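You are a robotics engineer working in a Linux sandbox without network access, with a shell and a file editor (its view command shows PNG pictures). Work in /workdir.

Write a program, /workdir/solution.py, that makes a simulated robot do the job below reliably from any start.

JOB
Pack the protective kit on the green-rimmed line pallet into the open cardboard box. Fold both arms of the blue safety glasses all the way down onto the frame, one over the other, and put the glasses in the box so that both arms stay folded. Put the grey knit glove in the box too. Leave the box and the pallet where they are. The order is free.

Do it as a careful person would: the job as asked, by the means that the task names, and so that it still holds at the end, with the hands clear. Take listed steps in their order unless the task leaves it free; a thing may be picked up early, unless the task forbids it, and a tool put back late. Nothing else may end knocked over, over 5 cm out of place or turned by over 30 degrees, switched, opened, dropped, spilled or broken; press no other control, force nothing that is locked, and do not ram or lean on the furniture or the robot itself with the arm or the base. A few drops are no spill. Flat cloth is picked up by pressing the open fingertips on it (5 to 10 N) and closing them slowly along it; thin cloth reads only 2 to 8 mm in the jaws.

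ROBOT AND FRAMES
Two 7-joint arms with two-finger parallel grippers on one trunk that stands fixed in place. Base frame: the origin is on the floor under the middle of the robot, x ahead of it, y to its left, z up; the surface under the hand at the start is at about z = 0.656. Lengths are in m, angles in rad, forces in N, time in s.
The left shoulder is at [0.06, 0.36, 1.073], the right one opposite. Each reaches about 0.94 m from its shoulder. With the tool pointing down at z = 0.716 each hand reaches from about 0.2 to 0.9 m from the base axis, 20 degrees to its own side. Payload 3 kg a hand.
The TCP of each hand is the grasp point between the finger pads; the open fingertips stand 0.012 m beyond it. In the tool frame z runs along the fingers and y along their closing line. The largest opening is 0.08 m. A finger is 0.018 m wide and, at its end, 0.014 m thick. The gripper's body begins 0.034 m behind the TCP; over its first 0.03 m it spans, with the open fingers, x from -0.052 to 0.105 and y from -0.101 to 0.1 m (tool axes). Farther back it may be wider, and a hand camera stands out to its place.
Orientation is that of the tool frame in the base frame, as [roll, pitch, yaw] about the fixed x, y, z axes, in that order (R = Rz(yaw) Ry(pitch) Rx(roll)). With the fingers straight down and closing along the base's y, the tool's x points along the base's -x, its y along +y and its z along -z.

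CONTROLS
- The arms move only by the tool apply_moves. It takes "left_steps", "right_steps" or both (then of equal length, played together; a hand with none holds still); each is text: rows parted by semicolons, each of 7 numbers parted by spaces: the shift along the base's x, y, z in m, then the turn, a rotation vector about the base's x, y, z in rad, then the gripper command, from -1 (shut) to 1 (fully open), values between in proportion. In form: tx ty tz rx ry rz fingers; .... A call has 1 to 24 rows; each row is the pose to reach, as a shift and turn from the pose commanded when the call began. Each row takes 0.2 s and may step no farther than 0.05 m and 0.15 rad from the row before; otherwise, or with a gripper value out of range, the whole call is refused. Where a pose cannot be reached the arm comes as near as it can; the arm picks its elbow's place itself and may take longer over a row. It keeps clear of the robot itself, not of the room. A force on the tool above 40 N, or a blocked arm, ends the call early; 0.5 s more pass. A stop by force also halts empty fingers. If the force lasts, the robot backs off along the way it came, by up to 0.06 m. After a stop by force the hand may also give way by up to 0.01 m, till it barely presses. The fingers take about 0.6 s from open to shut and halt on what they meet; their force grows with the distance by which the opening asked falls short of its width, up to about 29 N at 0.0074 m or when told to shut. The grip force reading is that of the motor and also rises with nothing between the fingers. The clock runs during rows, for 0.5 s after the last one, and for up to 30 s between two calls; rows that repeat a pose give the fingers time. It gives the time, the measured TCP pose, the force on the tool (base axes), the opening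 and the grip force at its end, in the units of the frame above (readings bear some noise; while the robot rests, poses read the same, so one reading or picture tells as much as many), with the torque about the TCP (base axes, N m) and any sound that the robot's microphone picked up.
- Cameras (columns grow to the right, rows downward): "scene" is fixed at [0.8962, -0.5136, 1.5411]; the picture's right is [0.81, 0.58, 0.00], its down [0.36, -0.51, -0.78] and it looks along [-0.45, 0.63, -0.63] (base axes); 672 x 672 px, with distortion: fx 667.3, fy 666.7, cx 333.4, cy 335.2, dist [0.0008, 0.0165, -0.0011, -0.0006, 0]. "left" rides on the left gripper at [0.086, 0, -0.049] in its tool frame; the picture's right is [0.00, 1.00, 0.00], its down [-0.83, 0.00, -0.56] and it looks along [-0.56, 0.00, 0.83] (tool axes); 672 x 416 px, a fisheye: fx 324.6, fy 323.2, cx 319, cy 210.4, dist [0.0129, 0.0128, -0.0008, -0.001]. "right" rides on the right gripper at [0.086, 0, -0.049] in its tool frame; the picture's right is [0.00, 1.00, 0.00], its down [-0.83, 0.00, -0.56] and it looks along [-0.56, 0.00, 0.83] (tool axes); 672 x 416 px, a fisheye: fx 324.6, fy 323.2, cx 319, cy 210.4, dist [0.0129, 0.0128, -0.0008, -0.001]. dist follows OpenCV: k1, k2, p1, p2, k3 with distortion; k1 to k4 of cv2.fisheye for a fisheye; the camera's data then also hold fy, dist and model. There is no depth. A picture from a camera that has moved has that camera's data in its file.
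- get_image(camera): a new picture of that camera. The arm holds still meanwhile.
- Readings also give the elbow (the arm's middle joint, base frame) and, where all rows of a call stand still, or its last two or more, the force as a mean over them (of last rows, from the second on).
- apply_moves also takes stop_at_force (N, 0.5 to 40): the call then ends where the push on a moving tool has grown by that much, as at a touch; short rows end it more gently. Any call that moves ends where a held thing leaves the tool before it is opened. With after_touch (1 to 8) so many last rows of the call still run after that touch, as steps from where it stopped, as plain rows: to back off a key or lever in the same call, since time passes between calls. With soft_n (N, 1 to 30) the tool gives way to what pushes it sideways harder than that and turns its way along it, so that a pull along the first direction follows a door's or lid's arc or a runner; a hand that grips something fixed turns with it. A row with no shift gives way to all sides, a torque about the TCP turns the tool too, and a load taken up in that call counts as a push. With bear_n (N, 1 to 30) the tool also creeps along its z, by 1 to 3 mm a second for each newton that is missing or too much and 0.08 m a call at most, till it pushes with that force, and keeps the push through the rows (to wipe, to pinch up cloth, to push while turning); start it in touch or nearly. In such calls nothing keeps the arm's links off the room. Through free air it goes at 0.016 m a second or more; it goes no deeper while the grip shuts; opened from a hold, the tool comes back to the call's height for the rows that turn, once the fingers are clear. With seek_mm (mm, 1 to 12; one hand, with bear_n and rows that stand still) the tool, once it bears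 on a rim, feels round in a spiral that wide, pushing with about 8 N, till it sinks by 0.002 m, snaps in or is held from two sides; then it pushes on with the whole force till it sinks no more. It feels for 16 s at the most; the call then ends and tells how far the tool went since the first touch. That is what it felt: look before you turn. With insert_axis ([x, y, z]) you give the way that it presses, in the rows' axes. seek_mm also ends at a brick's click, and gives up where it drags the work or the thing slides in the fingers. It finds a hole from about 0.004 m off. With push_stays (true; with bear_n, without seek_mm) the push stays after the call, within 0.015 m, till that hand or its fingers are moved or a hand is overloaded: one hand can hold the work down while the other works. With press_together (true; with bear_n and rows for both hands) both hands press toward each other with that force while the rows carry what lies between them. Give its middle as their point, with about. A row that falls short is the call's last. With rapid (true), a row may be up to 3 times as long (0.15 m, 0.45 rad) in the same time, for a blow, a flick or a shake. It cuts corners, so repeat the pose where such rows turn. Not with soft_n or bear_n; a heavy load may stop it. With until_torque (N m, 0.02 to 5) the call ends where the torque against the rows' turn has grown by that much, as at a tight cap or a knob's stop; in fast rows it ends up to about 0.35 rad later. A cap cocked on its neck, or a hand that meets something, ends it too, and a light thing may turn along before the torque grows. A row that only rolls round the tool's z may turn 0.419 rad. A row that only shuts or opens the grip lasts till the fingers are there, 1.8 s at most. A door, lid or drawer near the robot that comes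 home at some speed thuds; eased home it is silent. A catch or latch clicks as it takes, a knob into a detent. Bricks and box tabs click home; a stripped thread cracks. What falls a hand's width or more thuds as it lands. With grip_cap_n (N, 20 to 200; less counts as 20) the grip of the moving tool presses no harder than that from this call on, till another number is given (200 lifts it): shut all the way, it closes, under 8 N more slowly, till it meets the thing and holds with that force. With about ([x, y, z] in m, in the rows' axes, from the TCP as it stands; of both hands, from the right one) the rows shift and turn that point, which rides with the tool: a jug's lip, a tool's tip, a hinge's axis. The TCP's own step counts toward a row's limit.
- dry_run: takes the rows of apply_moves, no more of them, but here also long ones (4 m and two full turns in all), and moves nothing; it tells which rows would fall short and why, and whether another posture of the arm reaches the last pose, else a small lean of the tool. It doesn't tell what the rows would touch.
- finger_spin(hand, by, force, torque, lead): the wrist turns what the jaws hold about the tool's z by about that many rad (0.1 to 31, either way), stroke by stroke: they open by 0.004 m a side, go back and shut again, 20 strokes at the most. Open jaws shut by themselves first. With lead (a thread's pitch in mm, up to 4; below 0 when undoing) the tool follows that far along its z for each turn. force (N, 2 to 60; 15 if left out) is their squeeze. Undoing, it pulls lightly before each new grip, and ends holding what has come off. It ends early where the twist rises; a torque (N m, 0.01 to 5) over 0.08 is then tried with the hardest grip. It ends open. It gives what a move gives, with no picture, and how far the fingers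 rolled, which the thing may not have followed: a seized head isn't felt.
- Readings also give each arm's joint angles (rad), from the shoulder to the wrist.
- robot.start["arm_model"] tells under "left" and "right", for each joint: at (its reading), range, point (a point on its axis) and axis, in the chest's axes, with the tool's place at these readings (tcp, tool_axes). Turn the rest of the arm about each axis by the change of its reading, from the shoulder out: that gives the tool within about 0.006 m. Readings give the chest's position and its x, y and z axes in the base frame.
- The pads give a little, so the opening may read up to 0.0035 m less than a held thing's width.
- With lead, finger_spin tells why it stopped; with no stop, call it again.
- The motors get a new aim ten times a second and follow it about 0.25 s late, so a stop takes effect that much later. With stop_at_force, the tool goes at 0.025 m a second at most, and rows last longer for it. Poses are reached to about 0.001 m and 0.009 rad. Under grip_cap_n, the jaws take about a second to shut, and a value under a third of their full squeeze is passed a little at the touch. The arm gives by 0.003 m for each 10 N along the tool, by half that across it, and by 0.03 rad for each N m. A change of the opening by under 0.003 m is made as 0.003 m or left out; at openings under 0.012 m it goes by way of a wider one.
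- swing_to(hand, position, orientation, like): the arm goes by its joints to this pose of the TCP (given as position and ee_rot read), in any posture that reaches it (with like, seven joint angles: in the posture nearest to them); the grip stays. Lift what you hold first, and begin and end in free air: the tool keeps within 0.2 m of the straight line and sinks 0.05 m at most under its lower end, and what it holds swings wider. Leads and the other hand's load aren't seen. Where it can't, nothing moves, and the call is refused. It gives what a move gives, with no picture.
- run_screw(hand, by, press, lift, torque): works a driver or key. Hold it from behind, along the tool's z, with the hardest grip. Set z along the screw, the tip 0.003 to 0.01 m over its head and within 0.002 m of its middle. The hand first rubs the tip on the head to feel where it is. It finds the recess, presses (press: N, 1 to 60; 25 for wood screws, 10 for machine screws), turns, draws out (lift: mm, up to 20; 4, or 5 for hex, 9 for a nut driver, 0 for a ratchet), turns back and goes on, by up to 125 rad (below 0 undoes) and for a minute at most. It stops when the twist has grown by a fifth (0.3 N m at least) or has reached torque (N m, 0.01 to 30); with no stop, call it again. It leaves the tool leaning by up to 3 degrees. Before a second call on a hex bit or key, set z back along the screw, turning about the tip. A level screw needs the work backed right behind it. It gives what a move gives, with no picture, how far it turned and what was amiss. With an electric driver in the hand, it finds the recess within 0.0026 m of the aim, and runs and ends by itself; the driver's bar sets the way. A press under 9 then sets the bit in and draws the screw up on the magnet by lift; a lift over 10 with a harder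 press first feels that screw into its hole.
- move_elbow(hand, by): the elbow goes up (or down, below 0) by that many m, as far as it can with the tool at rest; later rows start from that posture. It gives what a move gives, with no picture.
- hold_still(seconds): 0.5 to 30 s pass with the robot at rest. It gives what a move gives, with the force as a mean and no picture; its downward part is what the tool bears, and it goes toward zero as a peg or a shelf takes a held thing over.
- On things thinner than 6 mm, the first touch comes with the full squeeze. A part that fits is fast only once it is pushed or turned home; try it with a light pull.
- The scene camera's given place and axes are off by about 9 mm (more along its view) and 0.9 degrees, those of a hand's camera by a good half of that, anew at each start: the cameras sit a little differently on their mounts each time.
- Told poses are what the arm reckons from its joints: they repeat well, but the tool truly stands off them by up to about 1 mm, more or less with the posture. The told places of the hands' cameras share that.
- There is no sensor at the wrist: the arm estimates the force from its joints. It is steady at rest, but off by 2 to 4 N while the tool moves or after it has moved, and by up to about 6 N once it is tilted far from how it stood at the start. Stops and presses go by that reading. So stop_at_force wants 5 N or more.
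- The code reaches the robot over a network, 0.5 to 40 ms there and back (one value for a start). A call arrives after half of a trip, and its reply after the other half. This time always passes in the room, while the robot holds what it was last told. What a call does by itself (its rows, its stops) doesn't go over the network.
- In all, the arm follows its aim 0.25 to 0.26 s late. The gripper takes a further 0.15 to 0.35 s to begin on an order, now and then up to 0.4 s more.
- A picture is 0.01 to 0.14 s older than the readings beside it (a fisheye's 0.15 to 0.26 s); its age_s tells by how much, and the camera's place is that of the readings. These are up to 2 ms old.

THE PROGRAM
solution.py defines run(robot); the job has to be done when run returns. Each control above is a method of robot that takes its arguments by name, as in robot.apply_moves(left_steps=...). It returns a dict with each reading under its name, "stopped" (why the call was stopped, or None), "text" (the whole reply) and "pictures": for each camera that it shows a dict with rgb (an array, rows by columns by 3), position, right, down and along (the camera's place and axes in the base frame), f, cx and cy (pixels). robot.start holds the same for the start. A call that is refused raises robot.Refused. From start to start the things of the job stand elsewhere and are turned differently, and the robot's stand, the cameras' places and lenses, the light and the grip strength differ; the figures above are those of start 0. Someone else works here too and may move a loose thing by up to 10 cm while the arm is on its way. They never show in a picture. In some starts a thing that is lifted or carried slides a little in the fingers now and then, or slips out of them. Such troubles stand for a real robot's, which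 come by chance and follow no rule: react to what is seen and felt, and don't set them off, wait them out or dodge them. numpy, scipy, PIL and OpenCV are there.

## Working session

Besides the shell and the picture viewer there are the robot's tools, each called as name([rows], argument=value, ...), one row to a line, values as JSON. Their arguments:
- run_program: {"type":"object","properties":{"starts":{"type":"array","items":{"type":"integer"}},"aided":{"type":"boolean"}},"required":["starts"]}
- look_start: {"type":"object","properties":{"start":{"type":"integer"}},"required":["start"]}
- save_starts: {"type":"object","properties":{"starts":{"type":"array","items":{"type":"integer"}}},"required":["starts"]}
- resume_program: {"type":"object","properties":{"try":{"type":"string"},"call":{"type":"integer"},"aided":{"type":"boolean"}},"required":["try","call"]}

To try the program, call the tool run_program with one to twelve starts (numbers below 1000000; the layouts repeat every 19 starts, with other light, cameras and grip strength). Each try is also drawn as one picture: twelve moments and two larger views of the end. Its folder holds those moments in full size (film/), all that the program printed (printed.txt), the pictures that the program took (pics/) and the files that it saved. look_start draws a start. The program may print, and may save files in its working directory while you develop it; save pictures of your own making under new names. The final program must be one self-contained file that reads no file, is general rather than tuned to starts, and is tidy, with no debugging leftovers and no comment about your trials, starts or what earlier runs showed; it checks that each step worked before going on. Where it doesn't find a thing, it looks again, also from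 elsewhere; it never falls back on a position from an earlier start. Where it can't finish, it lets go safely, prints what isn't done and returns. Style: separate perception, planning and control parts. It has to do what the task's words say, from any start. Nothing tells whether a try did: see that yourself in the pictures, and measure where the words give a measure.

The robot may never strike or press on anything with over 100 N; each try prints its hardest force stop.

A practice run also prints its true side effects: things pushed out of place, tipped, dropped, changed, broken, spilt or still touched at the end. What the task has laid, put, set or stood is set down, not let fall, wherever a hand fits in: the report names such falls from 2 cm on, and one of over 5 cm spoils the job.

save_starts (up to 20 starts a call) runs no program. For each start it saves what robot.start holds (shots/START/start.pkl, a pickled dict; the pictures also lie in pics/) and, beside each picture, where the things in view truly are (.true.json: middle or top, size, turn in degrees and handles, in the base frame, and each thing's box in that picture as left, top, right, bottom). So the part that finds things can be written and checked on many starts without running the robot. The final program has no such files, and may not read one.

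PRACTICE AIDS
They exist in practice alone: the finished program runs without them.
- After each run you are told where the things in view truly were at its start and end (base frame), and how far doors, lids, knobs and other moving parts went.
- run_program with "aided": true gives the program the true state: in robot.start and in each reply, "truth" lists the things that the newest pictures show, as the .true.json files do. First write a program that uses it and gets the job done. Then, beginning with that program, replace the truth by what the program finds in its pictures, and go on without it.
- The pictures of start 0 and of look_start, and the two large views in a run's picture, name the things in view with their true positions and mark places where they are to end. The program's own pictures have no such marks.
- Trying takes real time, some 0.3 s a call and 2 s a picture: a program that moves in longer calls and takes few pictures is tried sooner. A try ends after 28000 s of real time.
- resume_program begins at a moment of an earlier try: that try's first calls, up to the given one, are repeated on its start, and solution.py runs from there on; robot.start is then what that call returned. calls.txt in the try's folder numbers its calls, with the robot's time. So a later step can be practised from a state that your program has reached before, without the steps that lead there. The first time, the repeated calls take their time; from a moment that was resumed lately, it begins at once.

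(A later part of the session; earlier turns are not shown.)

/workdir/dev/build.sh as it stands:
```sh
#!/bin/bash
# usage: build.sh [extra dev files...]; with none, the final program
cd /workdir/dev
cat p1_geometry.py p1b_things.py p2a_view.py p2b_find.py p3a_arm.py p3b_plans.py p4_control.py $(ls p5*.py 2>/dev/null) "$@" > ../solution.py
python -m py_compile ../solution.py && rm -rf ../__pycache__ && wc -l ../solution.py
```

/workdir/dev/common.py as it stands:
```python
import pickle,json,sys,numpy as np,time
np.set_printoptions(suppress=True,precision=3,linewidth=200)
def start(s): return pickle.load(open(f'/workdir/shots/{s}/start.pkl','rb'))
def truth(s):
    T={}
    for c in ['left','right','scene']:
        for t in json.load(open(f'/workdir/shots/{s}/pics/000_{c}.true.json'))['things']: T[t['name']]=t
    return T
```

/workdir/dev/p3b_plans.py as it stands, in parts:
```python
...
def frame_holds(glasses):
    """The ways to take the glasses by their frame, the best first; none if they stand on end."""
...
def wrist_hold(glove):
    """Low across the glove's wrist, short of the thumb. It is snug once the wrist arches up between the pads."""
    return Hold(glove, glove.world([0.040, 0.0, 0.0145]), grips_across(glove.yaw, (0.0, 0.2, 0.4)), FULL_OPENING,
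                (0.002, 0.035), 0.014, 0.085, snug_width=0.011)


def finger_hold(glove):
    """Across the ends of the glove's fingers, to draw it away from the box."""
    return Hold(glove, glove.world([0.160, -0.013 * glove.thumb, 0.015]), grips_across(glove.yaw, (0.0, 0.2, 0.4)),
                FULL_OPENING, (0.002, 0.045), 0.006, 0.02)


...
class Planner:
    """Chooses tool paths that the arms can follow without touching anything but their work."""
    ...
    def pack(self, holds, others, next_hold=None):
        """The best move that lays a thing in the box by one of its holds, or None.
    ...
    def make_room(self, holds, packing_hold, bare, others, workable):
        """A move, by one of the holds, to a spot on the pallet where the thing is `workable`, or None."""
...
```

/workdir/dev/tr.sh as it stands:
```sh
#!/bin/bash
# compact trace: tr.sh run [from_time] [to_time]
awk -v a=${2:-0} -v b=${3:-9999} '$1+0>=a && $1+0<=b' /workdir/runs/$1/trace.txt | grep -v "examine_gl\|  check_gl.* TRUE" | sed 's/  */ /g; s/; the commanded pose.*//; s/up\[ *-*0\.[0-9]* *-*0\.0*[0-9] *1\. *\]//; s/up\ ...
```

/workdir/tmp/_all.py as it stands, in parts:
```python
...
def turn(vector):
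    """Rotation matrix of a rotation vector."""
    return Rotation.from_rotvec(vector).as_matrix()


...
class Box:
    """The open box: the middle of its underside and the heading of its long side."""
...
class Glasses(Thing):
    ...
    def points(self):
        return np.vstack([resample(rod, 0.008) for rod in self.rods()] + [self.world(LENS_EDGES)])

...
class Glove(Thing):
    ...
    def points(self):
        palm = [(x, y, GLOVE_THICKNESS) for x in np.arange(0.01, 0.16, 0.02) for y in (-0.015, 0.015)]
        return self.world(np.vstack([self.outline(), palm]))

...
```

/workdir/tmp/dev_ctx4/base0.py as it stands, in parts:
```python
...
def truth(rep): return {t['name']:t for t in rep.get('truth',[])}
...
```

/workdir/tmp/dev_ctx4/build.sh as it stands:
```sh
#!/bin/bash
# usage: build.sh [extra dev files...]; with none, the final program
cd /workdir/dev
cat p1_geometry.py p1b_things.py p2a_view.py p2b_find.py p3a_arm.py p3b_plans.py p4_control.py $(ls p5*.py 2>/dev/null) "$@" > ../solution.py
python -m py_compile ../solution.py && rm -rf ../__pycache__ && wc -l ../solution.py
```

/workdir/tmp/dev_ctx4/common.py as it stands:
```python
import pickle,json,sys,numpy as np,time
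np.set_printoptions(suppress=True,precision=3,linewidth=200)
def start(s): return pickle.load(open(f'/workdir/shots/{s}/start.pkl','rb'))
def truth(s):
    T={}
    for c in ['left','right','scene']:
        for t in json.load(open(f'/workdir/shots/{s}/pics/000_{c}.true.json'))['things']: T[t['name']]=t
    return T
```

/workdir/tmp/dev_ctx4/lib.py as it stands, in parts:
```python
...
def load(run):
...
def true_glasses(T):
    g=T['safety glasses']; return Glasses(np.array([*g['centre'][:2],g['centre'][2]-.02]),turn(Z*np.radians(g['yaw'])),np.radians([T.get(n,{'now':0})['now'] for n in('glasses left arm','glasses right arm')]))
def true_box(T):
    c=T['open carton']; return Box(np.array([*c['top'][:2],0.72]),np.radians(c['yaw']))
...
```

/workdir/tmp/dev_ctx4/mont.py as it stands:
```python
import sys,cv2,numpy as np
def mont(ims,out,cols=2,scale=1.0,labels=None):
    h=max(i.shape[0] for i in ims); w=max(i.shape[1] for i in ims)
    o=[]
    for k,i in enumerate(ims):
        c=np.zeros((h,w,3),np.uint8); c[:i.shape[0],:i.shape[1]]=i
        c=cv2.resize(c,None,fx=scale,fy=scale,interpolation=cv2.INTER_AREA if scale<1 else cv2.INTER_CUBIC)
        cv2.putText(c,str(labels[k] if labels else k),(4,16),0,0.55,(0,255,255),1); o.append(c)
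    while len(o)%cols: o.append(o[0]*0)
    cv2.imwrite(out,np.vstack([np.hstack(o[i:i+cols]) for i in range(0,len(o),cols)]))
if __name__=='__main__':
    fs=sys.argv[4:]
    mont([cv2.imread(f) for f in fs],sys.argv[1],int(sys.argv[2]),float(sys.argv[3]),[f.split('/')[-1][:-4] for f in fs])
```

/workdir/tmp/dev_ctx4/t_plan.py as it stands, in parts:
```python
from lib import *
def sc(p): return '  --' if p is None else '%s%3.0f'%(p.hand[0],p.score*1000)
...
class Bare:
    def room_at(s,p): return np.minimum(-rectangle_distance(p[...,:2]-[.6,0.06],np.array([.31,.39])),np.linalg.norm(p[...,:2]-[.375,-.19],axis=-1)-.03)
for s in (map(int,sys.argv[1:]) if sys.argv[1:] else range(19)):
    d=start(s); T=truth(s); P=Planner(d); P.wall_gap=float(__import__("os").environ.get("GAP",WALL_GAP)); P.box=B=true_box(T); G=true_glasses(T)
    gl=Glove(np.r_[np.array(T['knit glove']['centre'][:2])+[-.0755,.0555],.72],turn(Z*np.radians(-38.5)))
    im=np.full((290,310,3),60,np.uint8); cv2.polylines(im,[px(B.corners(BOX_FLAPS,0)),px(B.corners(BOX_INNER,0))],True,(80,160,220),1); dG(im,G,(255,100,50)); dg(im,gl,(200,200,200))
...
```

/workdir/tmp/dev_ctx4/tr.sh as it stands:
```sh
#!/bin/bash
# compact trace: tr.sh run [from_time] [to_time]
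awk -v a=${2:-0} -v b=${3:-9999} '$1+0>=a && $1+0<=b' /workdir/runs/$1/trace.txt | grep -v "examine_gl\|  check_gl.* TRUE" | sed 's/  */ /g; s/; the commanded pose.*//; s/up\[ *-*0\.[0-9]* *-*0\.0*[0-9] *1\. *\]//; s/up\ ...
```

View /workdir/tmp/lay.png

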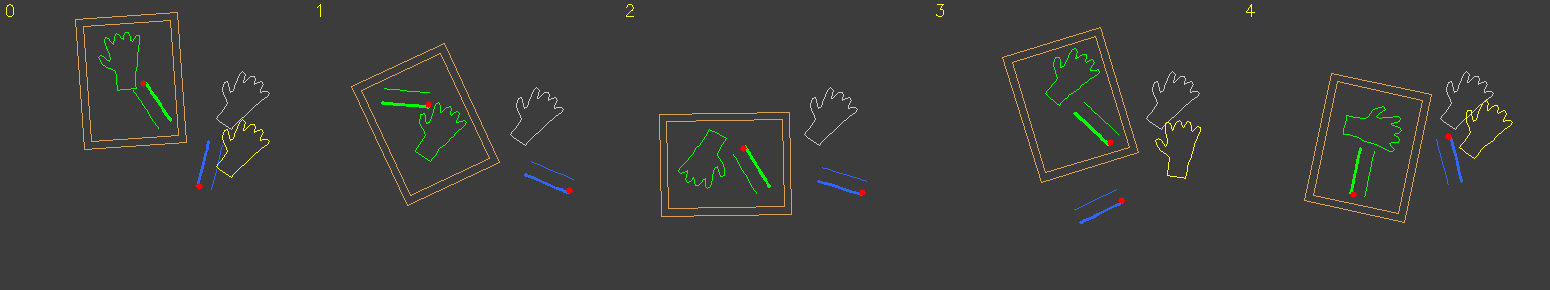

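```bash
cd /workdir && cat > dev/t_rob.py <<'E'
from lib import *
exec(open('/workdir/dev/t_plan.py').read().split('for s in (map')[0].split('from lib import *')[1])
def ms(m): return 'FAIL' if m is None else sc(m.take)+sc(m.put)
rng=np.random.default_rng(int(sys.argv[2]) if sys.argv[2:] else 0); s=int(sys.argv[1])
for k in range(8):
    d=start(s); T=truth(s); P=Planner(d); B0=true_box(T); G=true_glasses(T)
    def nb(): return Box(B0.origin+rng.normal(0,[.003,.003,.0005]),B0.yaw+rng.normal(0,.015))
    P.box=nb()
    gl=Glove(np.r_[np.array(T['knit glove']['centre'][:2])+[-.0755,.0555]+rng.normal(0,.002,2),.72],turn(Z*np.radians(-38.5+rng.normal())))
    oth=gl.points(); F=G.folded; m=P.pack(frame_holds(F),oth,wrist_hold(gl)); line='%d glasses %s'%(s,ms(m))
    if m: F=m.result; F=replace(F,origin=F.origin+rng.normal(0,[.003,.003,0]))
    oth=F.points(); r=P.pack([wrist_hold(gl)],oth); line+=' | glove '+ms(r)
    if r is None or (r.put.score<-.03 and r.put.hand=='right'):
        m=P.make_room([wrist_hold(gl),finger_hold(gl)],wrist_hold(gl),Bare(),oth,lambda g:P.pack([wrist_hold(g)],oth) is not None)
        line+=' SHIFT '+ms(m)
        if m: gl=m.result; P.box=nb(); r=P.pack([wrist_hold(gl)],oth); line+=' then '+ms(r)
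    print(line,flush=True)
E
python dev/t_rob.py 3 > tmp/r3.txt & python dev/t_rob.py 18 > tmp/r18.txt; wait; cat tmp/r3.txt tmp/r18.txt
```

```text
3 glasses l 17l-56 | glove FAIL SHIFT r 20r 77 then l 20l-64
3 glasses l 17l-54 | glove FAIL SHIFT r 20r 77 then l 20l-46
3 glasses l 17l-54 | glove FAIL SHIFT r 20r 77 then l 20l -8
3 glasses l 17l-134 | glove FAIL SHIFT r 20r 77 then l 20l-101
3 glasses l 17l-55 | glove l -0l-149
3 glasses l 17l-61 | glove l  4l-114
3 glasses l 17l-55 | glove FAIL SHIFT r 20r 77 then l 20l -3
3 glasses l 17l-41 | glove l -1l-73
18 glasses l 17l -4 | glove FAIL SHIFT r -2r 74 then l 16l -3
18 glasses l 17l -1 | glove FAIL SHIFT r -1r 73 then l 15l-10
18 glasses l 17l -3 | glove FAIL SHIFT r  1r 74 then l 15l-14
18 glasses l 17l -6 | glove FAIL SHIFT r -1r 73 then l 15l  3
18 glasses l 17l -4 | glove FAIL SHIFT r 15r 67 then l 17l 12
18 glasses l 17l -4 | glove FAIL SHIFT r 19r 69 then l 17l 12
18 glasses l 17l -1 | glove FAIL SHIFT r -2r 74 then l 14l -4
18 glasses l 17l -2 | glove FAIL SHIFT r -4r 73 then l 13l  2
```

```bash
cd /workdir && dev/build.sh x_log.py x_trace.py
```

```text
1935 ../solution.py
```

run_program(starts=[76,77,78,79,80,81,82,83,84,85], aided=true)

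```text
start 76: the program ran to its end; ended at 213 s after 119 calls; force stops 0; side effects: none; picture: runs/026_start76/film.png
truly, at the start (base frame, m): glasses left arm middle [0.454, -0.209, 0.82], turned to 0.0 degrees (shut 0.0, open 88.0); glasses right arm middle [0.487, -0.069, 0.82], turned to 0.0 degrees (shut 0.0, open 88.0); safety glasses middle [0.485, -0.143, 0.74], turned 73.0 degrees; open carton top [0.538, 0.222, 0.726], turned 91.0 degrees; knit glove middle [0.688, -0.103, 0.733]; open cardboard box middle [0.541, 0.224, 0.84], turned 91.0 degrees
truly, at the end (base frame, m): glasses left arm middle [0.536, 0.14, 0.769], turned to 88.0 degrees (shut 0.0, open 88.0); glasses right arm middle [0.519, 0.12, 0.769], turned to 88.0 degrees (shut 0.0, open 88.0); safety glasses middle [0.519, 0.143, 0.746], turned -148.0 degrees; open carton top [0.538, 0.222, 0.726], turned 91.0 degrees; knit glove middle [0.566, 0.306, 0.739]; open cardboard box middle [0.541, 0.224, 0.84], turned 91.0 degrees
truly, parts that move: glasses left arm turns from 0 (shut) to 88 (open) degrees: 0 at the start, 0 to 88 on the way, 88 at the end; glasses right arm turns from 0 (shut) to 88 (open) degrees: 0 at the start, 0 to 88 on the way, 88 at the end; first pallet turntable turns from 0 (shut) to 360 (open) degrees: 0 at the start, 0 to 0 on the way, 0 at the end; conveyor roller turns from 0 (shut) to 360 (open) degrees: 0 at the start, 0 to 0 on the way, 0 at the end; conveyor roller turns from 0 (shut) to 360 (open) degrees: 0 at the start, 0 to 0 on the way, 0 at the end; conveyor roller turns from 0 (shut) to 360 (open) degrees: 0 at the start, 0 to 0 on the way, 0 at the end; conveyor roller turns from 0 (shut) to 360 (open) degrees: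 0 at the start, 0 to 0 on the way, 0 at the end; conveyor roller turns from 0 (shut) to 360 (open) degrees: 0 at the start, 0 to 0 on the way, 0 at the end
The glasses are folded and packed, and so is the glove.

start 77: the program ran to its end; ended at 278 s after 154 calls; force stops 0; side effects: none; picture: runs/026_start77/film.png
truly, at the start (base frame, m): glasses left arm middle [0.467, -0.288, 0.82], turned to 0.0 degrees (shut 0.0, open 88.0); glasses right arm middle [0.534, -0.161, 0.82], turned to 0.0 degrees (shut 0.0, open 88.0); safety glasses middle [0.513, -0.232, 0.74], turned 59.0 degrees; open carton top [0.647, 0.195, 0.726], turned -85.0 degrees; knit glove middle [0.688, -0.153, 0.733]; open cardboard box middle [0.644, 0.193, 0.84], turned -85.0 degrees
truly, at the end (base frame, m): glasses left arm middle [0.652, 0.244, 0.769], turned to 88.0 degrees (shut 0.0, open 88.0); glasses right arm middle [0.628, 0.233, 0.769], turned to 88.0 degrees (shut 0.0, open 88.0); safety glasses middle [0.639, 0.254, 0.746], turned -173.0 degrees; open carton top [0.647, 0.195, 0.726], turned -85.0 degrees; knit glove middle [0.627, 0.104, 0.739]; open cardboard box middle [0.644, 0.193, 0.84], turned -85.0 degrees
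truly, parts that move: glasses left arm turns from 0 (shut) to 88 (open) degrees: 0 at the start, 0 to 88 on the way, 88 at the end; glasses right arm turns from 0 (shut) to 88 (open) degrees: 0 at the start, 0 to 88 on the way, 88 at the end; first pallet turntable turns from 0 (shut) to 360 (open) degrees: 0 at the start, 0 to 0 on the way, 0 at the end; conveyor roller turns from 0 (shut) to 360 (open) degrees: 0 at the start, 0 to 0 on the way, 0 at the end; conveyor roller turns from 0 (shut) to 360 (open) degrees: 0 at the start, 0 to 0 on the way, 0 at the end; conveyor roller turns from 0 (shut) to 360 (open) degrees: 0 at the start, 0 to 0 on the way, 0 at the end; conveyor roller turns from 0 (shut) to 360 (open) degrees: 0 at the start, 0 to 0 on the way, 0 at the end; conveyor roller turns from 0 (shut) to 360 (open) degrees: 0 at the start, 0 to 0 on the way, 0 at the end
The glasses are folded and packed, and so is the glove.

start 78: the program ran to its end; ended at 210 s after 120 calls; force stops 0; side effects: none; picture: runs/026_start78/film.png
truly, at the start (base frame, m): glasses left arm middle [0.556, -0.048, 0.82], turned to 0.0 degrees (shut 0.0, open 88.0); glasses right arm middle [0.428, -0.115, 0.82], turned to 0.0 degrees (shut 0.0, open 88.0); safety glasses middle [0.486, -0.068, 0.74], turned -156.0 degrees; open carton top [0.511, 0.193, 0.726], turned 8.0 degrees; knit glove middle [0.738, -0.153, 0.733]; open cardboard box middle [0.513, 0.191, 0.84], turned 8.0 degrees
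truly, at the end (base frame, m): glasses left arm middle [0.424, 0.12, 0.769], turned to 88.0 degrees (shut 0.0, open 88.0); glasses right arm middle [0.44, 0.141, 0.769], turned to 88.0 degrees (shut 0.0, open 88.0); safety glasses middle [0.441, 0.118, 0.746], turned 36.0 degrees; open carton top [0.511, 0.193, 0.726], turned 8.0 degrees; knit glove middle [0.601, 0.196, 0.739]; open cardboard box middle [0.513, 0.191, 0.84], turned 8.0 degrees
truly, parts that move: glasses left arm turns from 0 (shut) to 88 (open) degrees: 0 at the start, 0 to 88 on the way, 88 at the end; glasses right arm turns from 0 (shut) to 88 (open) degrees: 0 at the start, 0 to 88 on the way, 88 at the end; first pallet turntable turns from 0 (shut) to 360 (open) degrees: 0 at the start, 0 to 0 on the way, -0 at the end; conveyor roller turns from 0 (shut) to 360 (open) degrees: 0 at the start, 0 to 0.1 on the way, 0 at the end; conveyor roller turns from 0 (shut) to 360 (open) degrees: 0 at the start, 0 to 0.1 on the way, 0.1 at the end; conveyor roller turns from 0 (shut) to 360 (open) degrees: 0 at the start, 0 to 0.1 on the way, 0.1 at the end; conveyor roller turns from 0 (shut) to 360 (open) degrees: 0 at the start, 0 to 0.1 on the way, 0.1 at the end; conveyor roller turns from 0 (shut) to 360 (open) degrees: 0 at the start, 0 to 0 on the way, 0 at the end
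The glasses are folded and packed, and so is the glove.

start 79: the program ran to its end; ended at 290 s after 168 calls; force stops 0; side effects: none; picture: runs/026_start79/film.png
truly, at the start (base frame, m): glasses left arm middle [0.467, -0.077, 0.82], turned to 0.0 degrees (shut 0.0, open 88.0); glasses right arm middle [0.608, -0.105, 0.82], turned to 0.0 degrees (shut 0.0, open 88.0); safety glasses middle [0.534, -0.105, 0.74], turned -14.0 degrees; open carton top [0.798, 0.142, 0.726], turned -176.0 degrees; knit glove middle [0.738, -0.203, 0.733]; open cardboard box middle [0.796, 0.145, 0.84], turned -176.0 degrees
truly, at the end (base frame, m): glasses left arm middle [0.735, 0.075, 0.769], turned to 88.0 degrees (shut 0.0, open 88.0); glasses right arm middle [0.72, 0.053, 0.769], turned to 88.0 degrees (shut 0.0, open 88.0); safety glasses middle [0.718, 0.076, 0.746], turned -144.0 degrees; open carton top [0.798, 0.142, 0.726], turned -176.0 degrees; knit glove middle [0.863, 0.169, 0.739]; open cardboard box middle [0.796, 0.145, 0.84], turned -176.0 degrees
truly, parts that move: glasses left arm turns from 0 (shut) to 88 (open) degrees: 0 at the start, 0 to 88 on the way, 88 at the end; glasses right arm turns from 0 (shut) to 88 (open) degrees: 0 at the start, 0 to 88 on the way, 88 at the end; first pallet turntable turns from 0 (shut) to 360 (open) degrees: 0 at the start, 0 to 0 on the way, -0 at the end; conveyor roller turns from 0 (shut) to 360 (open) degrees: 0 at the start, 0 to 0 on the way, 0 at the end; conveyor roller turns from 0 (shut) to 360 (open) degrees: 0 at the start, 0 to 0 on the way, 0 at the end; conveyor roller turns from 0 (shut) to 360 (open) degrees: 0 at the start, 0 to 0 on the way, 0 at the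 end; conveyor roller turns from 0 (shut) to 360 (open) degrees: 0 at the start, 0 to 0 on the way, 0 at the end; conveyor roller turns from 0 (shut) to 360 (open) degrees: 0 at the start, 0 to 0 on the way, 0 at the end
The glasses are folded and packed, and so is the glove.

start 80: the program ran to its end; ended at 245 s after 127 calls; force stops 0; side effects: none; picture: runs/026_start80/film.png
truly, at the start (base frame, m): glasses left arm middle [0.364, -0.162, 0.82], turned to 0.0 degrees (shut 0.0, open 88.0); glasses right arm middle [0.482, -0.08, 0.82], turned to 0.0 degrees (shut 0.0, open 88.0); safety glasses middle [0.431, -0.134, 0.74], turned 31.0 degrees; open carton top [0.51, 0.152, 0.726], turned -170.0 degrees; knit glove middle [0.688, -0.153, 0.733]; open cardboard box middle [0.507, 0.154, 0.84], turned -170.0 degrees
truly, at the end (base frame, m): glasses left arm middle [0.589, 0.179, 0.769], turned to 88.0 degrees (shut 0.0, open 88.0); glasses right arm middle [0.612, 0.166, 0.769], turned to 88.0 degrees (shut 0.0, open 88.0); safety glasses middle [0.589, 0.162, 0.746], turned -48.0 degrees; open carton top [0.51, 0.152, 0.726], turned -170.0 degrees; knit glove middle [0.448, 0.114, 0.739]; open cardboard box middle [0.508, 0.154, 0.84], turned -170.0 degrees
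truly, parts that move: glasses left arm turns from 0 (shut) to 88 (open) degrees: 0 at the start, 0 to 88 on the way, 88 at the end; glasses right arm turns from 0 (shut) to 88 (open) degrees: 0 at the start, 0 to 88 on the way, 88 at the end; first pallet turntable turns from 0 (shut) to 360 (open) degrees: 0 at the start, 0 to 0 on the way, -0 at the end; conveyor roller turns from 0 (shut) to 360 (open) degrees: 0 at the start, 0 to 0 on the way, 0 at the end; conveyor roller turns from 0 (shut) to 360 (open) degrees: 0 at the start, 0 to 0 on the way, 0 at the end; conveyor roller turns from 0 (shut) to 360 (open) degrees: 0 at the start, 0 to 0 on the way, 0 at the end; conveyor roller turns from 0 (shut) to 360 (open) degrees: 0 at the start, 0 to 0 on the way, 0 at the end; second core drill carriage lock turns from 0 (shut) to 180 (open) degrees: 0 at the start, 0 to 0 on the way, 0 at the end
The glasses are folded and packed, and so is the glove.

start 81: the program ran to its end; ended at 271 s after 154 calls; force stops 0; side effects: none; picture: runs/026_start81/film.png
truly, at the start (base frame, m): glasses left arm middle [0.622, -0.096, 0.82], turned to 0.0 degrees (shut 0.0, open 88.0); glasses right arm middle [0.485, -0.139, 0.82], turned to 0.0 degrees (shut 0.0, open 88.0); safety glasses middle [0.55, -0.103, 0.74], turned -166.0 degrees; open carton top [0.59, 0.152, 0.726], turned 168.0 degrees; knit glove middle [0.738, -0.153, 0.733]; open cardboard box middle [0.589, 0.155, 0.84], turned 168.0 degrees
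truly, at the end (base frame, m): glasses left arm middle [0.504, 0.186, 0.769], turned to 88.0 degrees (shut 0.0, open 88.0); glasses right arm middle [0.53, 0.188, 0.769], turned to 88.0 degrees (shut 0.0, open 88.0); safety glasses middle [0.513, 0.172, 0.746], turned -13.0 degrees; open carton top [0.59, 0.157, 0.726], turned 168.0 degrees; knit glove middle [0.67, 0.11, 0.739]; open cardboard box middle [0.589, 0.16, 0.84], turned 168.0 degrees
truly, parts that move: glasses left arm turns from 0 (shut) to 88 (open) degrees: 0 at the start, 0 to 88 on the way, 88 at the end; glasses right arm turns from 0 (shut) to 88 (open) degrees: 0 at the start, 0 to 88 on the way, 88 at the end; first pallet turntable turns from 0 (shut) to 360 (open) degrees: 0 at the start, -0.1 to 0 on the way, -0.1 at the end; conveyor roller turns from 0 (shut) to 360 (open) degrees: 0 at the start, 0 to 11.3 on the way, 11.3 at the end; conveyor roller turns from 0 (shut) to 360 (open) degrees: 0 at the start, 0 to 11.3 on the way, 11.3 at the end; conveyor roller turns from 0 (shut) to 360 (open) degrees: 0 at the start, 0 to 11.3 on the way, 11.3 at the end; conveyor roller turns from 0 (shut) to 360 (open) degrees: 0 at the start, 0 to 11.3 on the way, 11.3 at the end; conveyor roller turns from 0 (shut) to 360 (open) degrees: 0 at the start, 0 to 0 on the way, 0 at the end
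The glasses are folded and packed, and so is the glove.

start 82: the program ran to its end; ended at 342 s after 199 calls; force stops 0; side effects: none; picture: runs/026_start82/film.png
truly, at the start (base frame, m): glasses left arm middle [0.63, -0.212, 0.82], turned to 0.0 degrees (shut 0.0, open 88.0); glasses right arm middle [0.489, -0.183, 0.82], turned to 0.0 degrees (shut 0.0, open 88.0); safety glasses middle [0.563, -0.183, 0.74], turned 166.0 degrees; open carton top [0.761, 0.136, 0.726], turned -179.0 degrees; knit glove middle [0.738, -0.153, 0.733]; open cardboard box middle [0.759, 0.139, 0.84], turned -179.0 degrees
truly, at the end (base frame, m): glasses left arm middle [0.646, 0.085, 0.769], turned to 88.0 degrees (shut 0.0, open 88.0); glasses right arm middle [0.664, 0.105, 0.769], turned to 88.0 degrees (shut 0.0, open 88.0); safety glasses middle [0.663, 0.081, 0.746], turned 31.0 degrees; open carton top [0.761, 0.136, 0.726], turned -179.0 degrees; knit glove middle [0.821, 0.11, 0.739]; open cardboard box middle [0.759, 0.139, 0.84], turned -179.0 degrees
truly, parts that move: glasses left arm turns from 0 (shut) to 88 (open) degrees: 0 at the start, 0 to 88 on the way, 88 at the end; glasses right arm turns from 0 (shut) to 88 (open) degrees: 0 at the start, 0 to 88 on the way, 88 at the end; first pallet turntable turns from 0 (shut) to 360 (open) degrees: 0 at the start, 0 to 0 on the way, 0 at the end; conveyor roller turns from 0 (shut) to 360 (open) degrees: 0 at the start, -0.1 to 0.1 on the way, -0.1 at the end; conveyor roller turns from 0 (shut) to 360 (open) degrees: 0 at the start, -0.1 to 0.1 on the way, -0.1 at the end; conveyor roller turns from 0 (shut) to 360 (open) degrees: 0 at the start, 0 to 0 on the way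, 0 at the end; conveyor roller turns from 0 (shut) to 360 (open) degrees: 0 at the start, -0.1 to 0.1 on the way, -0.1 at the end; conveyor roller turns from 0 (shut) to 360 (open) degrees: 0 at the start, 0 to 0 on the way, 0 at the end
The glasses are folded and packed, and so is the glove.

start 83: the program ran to its end; ended at 233 s after 121 calls; force stops 0; side effects: none; picture: runs/026_start83/film.png
truly, at the start (base frame, m): glasses left arm middle [0.382, -0.173, 0.82], turned to 0.0 degrees (shut 0.0, open 88.0); glasses right arm middle [0.278, -0.073, 0.82], turned to 0.0 degrees (shut 0.0, open 88.0); safety glasses middle [0.341, -0.113, 0.74], turned 133.0 degrees; open carton top [0.592, 0.152, 0.726], turned -90.0 degrees; knit glove middle [0.688, -0.203, 0.733]; open cardboard box middle [0.589, 0.15, 0.84], turned -90.0 degrees
truly, at the end (base frame, m): glasses left arm middle [0.576, 0.22, 0.769], turned to 88.0 degrees (shut 0.0, open 88.0); glasses right arm middle [0.551, 0.226, 0.769], turned to 88.0 degrees (shut 0.0, open 88.0); safety glasses middle [0.571, 0.236, 0.746], turned 150.0 degrees; open carton top [0.592, 0.152, 0.726], turned -91.0 degrees; knit glove middle [0.562, 0.091, 0.739]; open cardboard box middle [0.589, 0.15, 0.84], turned -91.0 degrees
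truly, parts that move: glasses left arm turns from 0 (shut) to 88 (open) degrees: 0 at the start, 0 to 88 on the way, 88 at the end; glasses right arm turns from 0 (shut) to 88 (open) degrees: 0 at the start, 0 to 88 on the way, 88 at the end; second core drill carriage lock turns from 0 (shut) to 180 (open) degrees: 0 at the start, 0 to 0 on the way, 0 at the end; first pallet turntable turns from 0 (shut) to 360 (open) degrees: 0 at the start, 0 to 0 on the way, -0 at the end; conveyor roller turns from 0 (shut) to 360 (open) degrees: 0 at the start, 0 to 0.9 on the way, 0.9 at the end; conveyor roller turns from 0 (shut) to 360 (open) degrees: 0 at the start, 0 to 0.9 on the way, 0.9 at the end; conveyor roller turns from 0 (shut) to 360 (open) degrees: 0 at the start, 0 to 0.9 on the way, 0.9 at the end; conveyor roller turns from 0 (shut) to 360 (open) degrees: 0 at the start, 0 to 0 on the way, 0 at the end
The glasses are folded and packed, and so is the glove.

start 84: the program ran to its end; ended at 214 s after 124 calls; force stops 0; side effects: none; picture: runs/026_start84/film.png
truly, at the start (base frame, m): glasses left arm middle [0.601, -0.248, 0.82], turned to 0.0 degrees (shut 0.0, open 88.0); glasses right arm middle [0.458, -0.23, 0.82], turned to 0.0 degrees (shut 0.0, open 88.0); safety glasses middle [0.532, -0.224, 0.74], turned 170.0 degrees; open carton top [0.544, 0.172, 0.726], turned -2.0 degrees; knit glove middle [0.738, -0.203, 0.733]; open cardboard box middle [0.546, 0.169, 0.84], turned -2.0 degrees
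truly, at the end (base frame, m): glasses left arm middle [0.476, 0.164, 0.769], turned to 88.0 degrees (shut 0.0, open 88.0); glasses right arm middle [0.451, 0.157, 0.769], turned to 88.0 degrees (shut 0.0, open 88.0); safety glasses middle [0.464, 0.176, 0.746], turned 178.0 degrees; open carton top [0.544, 0.172, 0.726], turned -2.0 degrees; knit glove middle [0.631, 0.16, 0.739]; open cardboard box middle [0.546, 0.169, 0.84], turned -2.0 degrees
truly, parts that move: glasses left arm turns from 0 (shut) to 88 (open) degrees: 0 at the start, 0 to 88 on the way, 88 at the end; glasses right arm turns from 0 (shut) to 88 (open) degrees: 0 at the start, 0 to 88 on the way, 88 at the end; first pallet turntable turns from 0 (shut) to 360 (open) degrees: 0 at the start, 0 to 0 on the way, 0 at the end; conveyor roller turns from 0 (shut) to 360 (open) degrees: 0 at the start, 0 to 0.1 on the way, 0 at the end; conveyor roller turns from 0 (shut) to 360 (open) degrees: 0 at the start, 0 to 0.1 on the way, 0.1 at the end; conveyor roller turns from 0 (shut) to 360 (open) degrees: 0 at the start, 0 to 0.1 on the way, 0.1 at the end; second core drill carriage lock turns from 0 (shut) to 180 (open) degrees: 0 at the start, 0 to 0 on the way, 0 at the end; conveyor roller turns from 0 (shut) to 360 (open) degrees: 0 at the start, 0 to 0.1 on the way, 0.1 at the end
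The glasses are folded and packed, and so is the glove.

start 85: the program ran to its end; ended at 220 s after 120 calls; force stops 0; side effects: none; picture: runs/026_start85/film.png
truly, at the start (base frame, m): glasses left arm middle [0.571, -0.2, 0.82], turned to 0.0 degrees (shut 0.0, open 88.0); glasses right arm middle [0.451, -0.28, 0.82], turned to 0.0 degrees (shut 0.0, open 88.0); safety glasses middle [0.503, -0.227, 0.74], turned -150.0 degrees; open carton top [0.448, 0.129, 0.726], turned 3.0 degrees; knit glove middle [0.688, -0.153, 0.733]; open cardboard box middle [0.45, 0.126, 0.84], turned 3.0 degrees
truly, at the end (base frame, m): glasses left arm middle [0.532, 0.144, 0.769], turned to 88.0 degrees (shut 0.0, open 88.0); glasses right arm middle [0.536, 0.17, 0.769], turned to 88.0 degrees (shut 0.0, open 88.0); safety glasses middle [0.548, 0.15, 0.746], turned 64.0 degrees; open carton top [0.448, 0.129, 0.726], turned 3.0 degrees; knit glove middle [0.427, 0.153, 0.739]; open cardboard box middle [0.45, 0.126, 0.84], turned 3.0 degrees
truly, parts that move: glasses left arm turns from 0 (shut) to 88 (open) degrees: 0 at the start, 0 to 88 on the way, 88 at the end; glasses right arm turns from 0 (shut) to 88 (open) degrees: 0 at the start, 0 to 88 on the way, 88 at the end; conveyor roller turns from 0 (shut) to 360 (open) degrees: 0 at the start, 0 to 0.2 on the way, 0.2 at the end; first pallet turntable turns from 0 (shut) to 360 (open) degrees: 0 at the start, 0 to 0 on the way, -0 at the end; conveyor roller turns from 0 (shut) to 360 (open) degrees: 0 at the start, 0 to 0.2 on the way, 0.2 at the end; conveyor roller turns from 0 (shut) to 360 (open) degrees: 0 at the start, 0 to 0 on the way, 0 at the end; conveyor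 roller turns from 0 (shut) to 360 (open) degrees: 0 at the start, 0 to 0 on the way, 0 at the end; second core drill carriage lock turns from 0 (shut) to 180 (open) degrees: 0 at the start, 0 to 0 on the way, 0 at the end
The glasses are folded and packed, and so is the glove.
```

```bash
cd /workdir && cat > dev/t_sum.py <<'E'
import glob,re,sys
for f in sorted(glob.glob('/workdir/runs/%s*/trace.txt'%sys.argv[1]),key=lambda f:int(f.split('start')[1].split('/')[0])):
    s=open(f).read(); n=int(f.split('start')[1].split('/')[0])
    steps=' '.join(m[0][0]+m[1] for m in re.findall(r'>(fold|carry|shift) (\w)',s))
    grips=' '.join(w for w in re.findall(r' grip +w0\.0(\d\d)',s))
    clr=min(map(int,re.findall(r'clr(-?\d+)',s)))
    lay=[m for m in re.findall(r'check_grip.*\n.*feel (\w+) left0\.0(\d+)',s) if m[0]=='True']
    print(n,n%19,steps,'| grips',grips,'| clr',clr,'| finds',s.count(' find_glasses')-2,'| touch',[l[1] for l in lay],'|',re.findall(r"!(?:carry|shift|fold) (\w+\(.{0,50})",s), 'cpu',s.split()[-1])
E
python dev/t_sum.py 026; dev/tr.sh 026_start81 140 | cut -c1-150
```

```text
76 0 fr fr cl cl | grips 37 05 | clr 13 | finds 0 | touch [] | [] cpu 15
77 1 fr fr cl sr cl | grips 38 06 06 | clr 20 | finds 0 | touch [] | [] cpu 19
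78 2 fr fr cr cr | grips 37 06 | clr 15 | finds 0 | touch [] | [] cpu 18
79 3 fr fr fr cl sr cl | grips 37 08 07 | clr 10 | finds 0 | touch [] | [] cpu 19
80 4 fr fl cr cr | grips 37 14 06 | clr 22 | finds 0 | touch [] | [] cpu 15
81 5 fr fr cr sr cr | grips 37 07 07 | clr 17 | finds 0 | touch [] | [] cpu 17
82 6 fr fr cl fl sr cl | grips 37 07 08 | clr 24 | finds 1 | touch ['038'] | [] cpu 25
83 7 fr fr cl cr | grips 37 07 | clr 20 | finds 0 | touch [] | [] cpu 18
84 8 fr fr cr cr | grips 37 16 06 | clr 19 | finds 0 | touch [] | [] cpu 19
85 9 fr fr cl cr | grips 37 07 | clr 16 | finds 0 | touch [] | [] cpu 21
142.6 #82 check_grip w0.0376 z0.769
145.3 #83 feel False left0.0005 F[1.0, -0.5, -1.0] w0.0376 clr17
156.3 #90 track_glasses off3mm/-2d G[0.514 0.167 0.726] y-14  f[87.8 87. ] TRUE [0.513, 0.166, 0.746] y-13.0 tilt0 f[88.0, 88.0] pic18
166.2 #98 bare_top TRUE [0.738, -0.153, 0.733] pic20
166.2 #98 >shift r[[ 0.776 -0.21 0.735] s20]r[[ 0.566 -0.21 0.741] s67] at[ 0.16 -0.013 0.015] turn0
180.1 #106 feel False left0.0041 F[-0.8, -0.6, 4.9] w0.0798 clr62
184.3 #108 grip w0.0070 z0.7408
184.3 #108 check_grip w0.0070 z0.741
188.2 #109 check_grip w0.0069 z0.756
190.4 #110 feel False left0.0018 F[-0.1, -0.9, 4.5] w0.0067 clr103
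200.8 #117 track_glove off25mm/-6d V[ 0.467 -0.078 0.72 ] y-46 t1 mid[ 0.529 -0.135 0.72 ] TRUE [0.536, -0.142, 0.733] pic23
208.8 #122 measure_box True B[0.592 0.156 0.72 ] y168.0 TRUE [0.59, 0.157, 0.726] y168.0
208.8 #122 >carry r[[ 0.494 -0.106 0.735] s16]r[[0.647 0.161 0.755] s-2] at[ 0.04 -0. 0.014] turn-26
226.1 #131 feel False left0.0010 F[1.3, -0.6, 0.1] w0.0800 clr26
230.5 #134 grip w0.0070 z0.7343
230.5 #134 check_grip w0.0070 z0.734
235.9 #135 check_grip w0.0070 z1.100
245.6 #140 check_grip w0.0070 z0.775
248.3 #141 feel False left0.0011 F[0.1, -1.9, 0.2] w0.0070 clr26
263.5 #149 track_glove off3mm/-2d V[0.638 0.199 0.726] y-74 t1 mid[0.666 0.119 0.726] TRUE [0.67, 0.11, 0.739] pic28
268.4 #153 track_glasses off3mm/-0d G[0.514 0.17 0.726] y-14  f[88.9 89.1] TRUE [0.513, 0.172, 0.746] y-13.0 tilt0 f[88.0, 88.0] pic29
271.0 #154 END cpu 17
```

```bash
cd /workdir && dev/tr.sh 026_start82 105 215 | cut -c1-160; dev/tr.sh 026_start79 45 135 | cut -c1-160; grep "clr10" runs/026_start79/trace.txt
```

```text
111.4 #67 track_glasses off1mm/-0d G[ 0.563 -0.181 0.72 ] y166  f[87.5 88.1] TRUE [0.563, -0.182, 0.74] y166.0 tilt0 f[88.0, 88.0] pic14
111.4 #67 >carry l[[ 0.513 -0.169 0.741] s2]l[[0.725 0.124 0.748] s5] at[ 0.052 -0. 0.021] turn-136
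128.1 #76 feel False left0.0008 F[0.8, 0.2, 1.4] w0.0700 clr51
130.5 #78 grip w0.0378 z0.7405
130.5 #78 check_grip w0.0378 z0.741
135.8 #79 check_grip w0.0376 z1.099
146.8 #83 check_grip w0.0376 z0.768
149.7 #84 feel True left0.0038 F[-0.6, 0.3, 2.7] w0.0376 clr26
197.5 #119 find_glasses G[0.664 0.083 0.726] y31  f[88. 69.7] TRUE [0.663, 0.082, 0.746] y31.0 tilt0 f[88.0, 69.8] pic25
197.5 #119 track_glasses off21mm/-0d G[0.664 0.083 0.726] y31  f[88. 69.7] TRUE [0.663, 0.082, 0.746] y31.0 tilt0 f[88.0, 69.8] pic25
197.5 #119 >fold l[[0.665 0.109 1.035] s13]
212.4 #127 feel False left0.0003 F[-2.5, 0.4, 2.6] w0.0000 clr35
 45.3 #35 track_glove V[ 0.66 -0.149 0.72 ] y-39 t1 mid[ 0.729 -0.199 0.72 ] TRUE [0.738, -0.203, 0.733] pic8
 45.3 #35 >fold r[[ 0.55 -0.093 1.035] s6]
 60.2 #43 feel False left0.0003 F[-3.1, 0.8, -1.2] w0.0000 clr74
 70.1 #45 feel False left0.0024 F[-1.4, 2.1, 4.2] w0.0000 clr48
 78.7 #51 track_glasses off3mm/4d G[ 0.536 -0.106 0.72 ] y-10  f[-0.1 87.3] TRUE [0.535, -0.105, 0.74] y-10.0 tilt0 f[0.0, 88.0] pic11
 78.7 #51 >fold r[[ 0.53 -0.09 1.035] s20]
 91.7 #59 feel False left0.0007 F[-2.1, 0.1, -1.1] w0.0000 clr119
100.4 #61 feel True left0.0083 F[-2.0, 0.9, 2.1] w0.0000 clr29
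110.1 #67 track_glasses off0mm/-0d G[ 0.536 -0.106 0.72 ] y-10  f[87.3 87.3] TRUE [0.536, -0.105, 0.74] y-10.0 tilt0 f[88.0, 88.0] pic14
110.1 #67 >fold r[[ 0.546 -0.085 1.035] s17]
121.9 #75 feel False left0.0010 F[-3.4, -0.6, -0.5] w0.0000 clr29
128.6 #77 feel True left0.0077 F[-3.0, -1.1, 0.8] w0.0000 clr33
271.9 #156  feel False left0.0005 F[-0.4, 0.3, -0.2] w0.0070 clr10
```

```bash
cd /workdir/dev && python - <<'E'
from lib import *
S,C,V=load('026_start82')
ims=[]
for i in (15,16,17):
    v=V[i]; T=v.T
    print(i,v.tag,v.r['clock'],v.r['left_position'],np.round(v.r['left_ee_rot'],2),[(n[-8:],T[n].get('centre'),T[n].get('yaw'),T[n].get('tilt'),T[n].get('now')) for n in T if 'glasses' in n])
    ims.append(np.clip(255*(v.rgb/255)**.7,0,255).astype(np.uint8)[...,::-1].copy())
mont(ims[0:3],'/workdir/tmp/a.png',2)
E
sed -n 78,90p ../runs/026_start82/calls.txt | tr '\n' ';'; ls ../runs/026_start82/film
```

```text
15 check_glasses 125.1 [0.5133, -0.1689, 0.8008] [-3.14  0.2   2.9 ] [('left arm', [0.572, -0.196, 0.763], None, None, 88.0), ('ight arm', [0.546, -0.198, 0.763], None, None, 88.0), (' glasses', [0.563, -0.182, 0.74], 166.0, 0, None)]
16 carry 141.6 [0.7252, 0.124, 1.0997] [3.14 0.2  0.54] [('left arm', [0.664, 0.101, 1.046], None, None, 88.0), ('ight arm', [0.674, 0.115, 1.066], None, None, 88.0), (' glasses', [0.692, 0.103, 1.041], 27.0, 50, None)]
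17 track_glasses 160.8 [0.6279, 0.1873, 1.0348] [3.14 0.   2.1 ] [('left arm', [0.646, 0.086, 0.769], None, None, 88.0), ('ight arm', [0.667, 0.107, 0.787], None, None, 69.8), (' glasses', [0.663, 0.082, 0.746], 31.0, 0, None)]
78 130.5 s apply_moves;79 135.8 s apply_moves;80 140.6 s swing_to;81 141.6 s hold_still;82 141.6 s get_image;83 146.8 s apply_moves;84 149.7 s apply_moves;85 151.1 s apply_moves;86 152.8 s apply_moves;87 155.9 s apply_moves;88 158.8 s swing_to;89 159.8 s apply_moves;90 160.8 s hold_still;00_0s.png
01_22s.png
02_38s.png
03_61s.png
04_87s.png
05_103s.png
06_136s.png
07_166s.png
08_196s.png
09_245s.png
10_288s.png
11_342s.png
```

View /workdir/tmp/a.png

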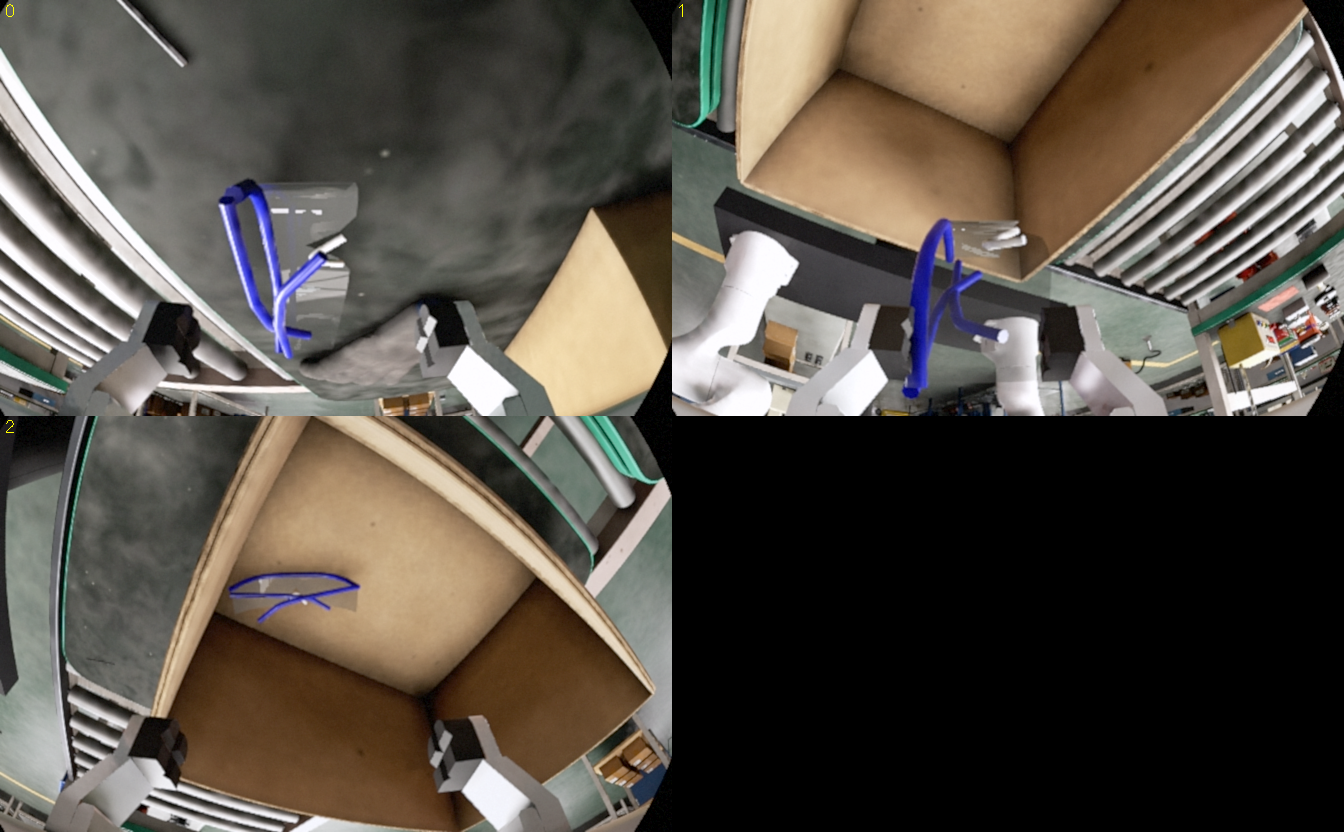

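```bash
cd /workdir/dev && cat > t_tilt.py <<'E'
import glob,pickle,sys,numpy as np
out=[]
for f in sorted(glob.glob('/workdir/runs/%s*/log.pkl'%sys.argv[1])):
    for tag,c,p,T,r in pickle.load(open(f,'rb')):
        if tag=='carry' and T and c!='scene' and r[c+'_gripper_width']>.028:
            g={t['name']:t for t in T}.get('safety glasses')
            if g: out.append('%s:%d(F%.0f)'%(f.split('/')[-2].replace('_start','_'),g['tilt'],r[c+'_finger_force']))
print(' '.join(out))
E
python t_tilt.py 01[234]; python t_tilt.py 02[0126]
```

```text
012_10:1(F38) 012_11:1(F35) 012_21:18(F21) 012_24:1(F19) 012_28:0(F38) 012_6:1(F25) 013_0:1(F29) 013_12:1(F38) 013_13:1(F36) 013_15:1(F32) 013_18:1(F37) 013_4:1(F26) 013_7:1(F30) 013_8:2(F24) 014_14:1(F24) 014_16:1(F36) 014_17:2(F38) 014_23:0(F41) 014_29:1(F23) 014_30:1(F25) 014_31:1(F36) 014_43:1(F21)
020_39:100(F19) 020_46:1(F28) 020_51:89(F41) 021_57:1(F27) 021_59:1(F26) 021_63:1(F21) 021_66:1(F27) 022_58:0(F24) 022_58:1(F23) 022_67:1(F36) 022_67:1(F36) 026_76:2(F44) 026_77:1(F31) 026_78:1(F37) 026_79:1(F25) 026_80:1(F34) 026_81:1(F22) 026_82:50(F19) 026_83:2(F34) 026_84:1(F26) 026_85:1(F29)
```

```bash
cd /workdir/dev && python - <<'E'
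import pickle
for run in '012_start21 026_start82 020_start39 012_start24 014_start43 021_start63 026_start81 026_start76 026_start80'.split():
    o=[]
    for tag,c,p,T,r in pickle.load(open('/workdir/runs/%s/log.pkl'%run,'rb')):
        if c!='scene' and r[c+'_gripper_width']<.06: o.append('%s w%.1f F%.1f'%(c[0],r[c+'_gripper_width']*1e3,r[c+'_finger_force']))
    print(run,' | '.join(o))
E
```

```text
012_start21 r w0.0 F16.5 | r w0.0 F16.9 | r w0.0 F16.4 | r w0.0 F17.0 | r w37.5 F20.6 | r w0.0 F17.1 | r w0.0 F16.6 | r w0.0 F16.7 | r w0.0 F14.0 | r w0.0 F13.9 | r w8.1 F19.9
026_start82 r w0.0 F15.6 | r w0.0 F15.4 | r w0.0 F14.3 | r w0.0 F14.9 | l w37.6 F19.2 | l w0.0 F14.3 | l w0.0 F14.8 | l w8.4 F14.7
020_start39 r w0.0 F15.3 | r w0.0 F15.9 | r w0.0 F15.6 | r w0.0 F15.6 | l w41.3 F19.3 | l w8.8 F19.7
012_start24 r w0.0 F15.6 | r w0.0 F15.8 | r w0.0 F15.6 | r w0.0 F15.5 | r w0.0 F14.0 | r w0.0 F14.5 | l w37.8 F19.4 | l w6.6 F8.3 | l w0.0 F14.3 | l w0.0 F13.4
014_start43 r w0.0 F16.0 | r w0.0 F15.9 | r w0.0 F16.2 | r w0.0 F16.2 | l w37.8 F20.6 | l w3.5 F21.0
021_start63 r w0.0 F16.7 | r w0.0 F16.6 | r w0.0 F16.2 | r w0.0 F16.9 | l w37.6 F20.6 | l w0.0 F16.6 | l w0.0 F16.6 | l w0.0 F16.9 | l w0.0 F15.9 | l w8.5 F20.8
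026_start81 r w0.0 F17.3 | r w0.0 F17.4 | r w0.0 F17.5 | r w0.0 F17.0 | r w37.6 F22.0 | r w7.0 F19.3
026_start76 r w0.0 F34.4 | r w0.0 F34.0 | r w0.0 F30.9 | r w0.0 F30.6 | l w37.2 F43.7 | l w5.7 F27.5
026_start80 r w0.0 F24.4 | r w0.0 F24.2 | l w0.0 F26.7 | l w0.0 F26.7 | r w37.7 F34.5 | r w6.7 F21.8
```

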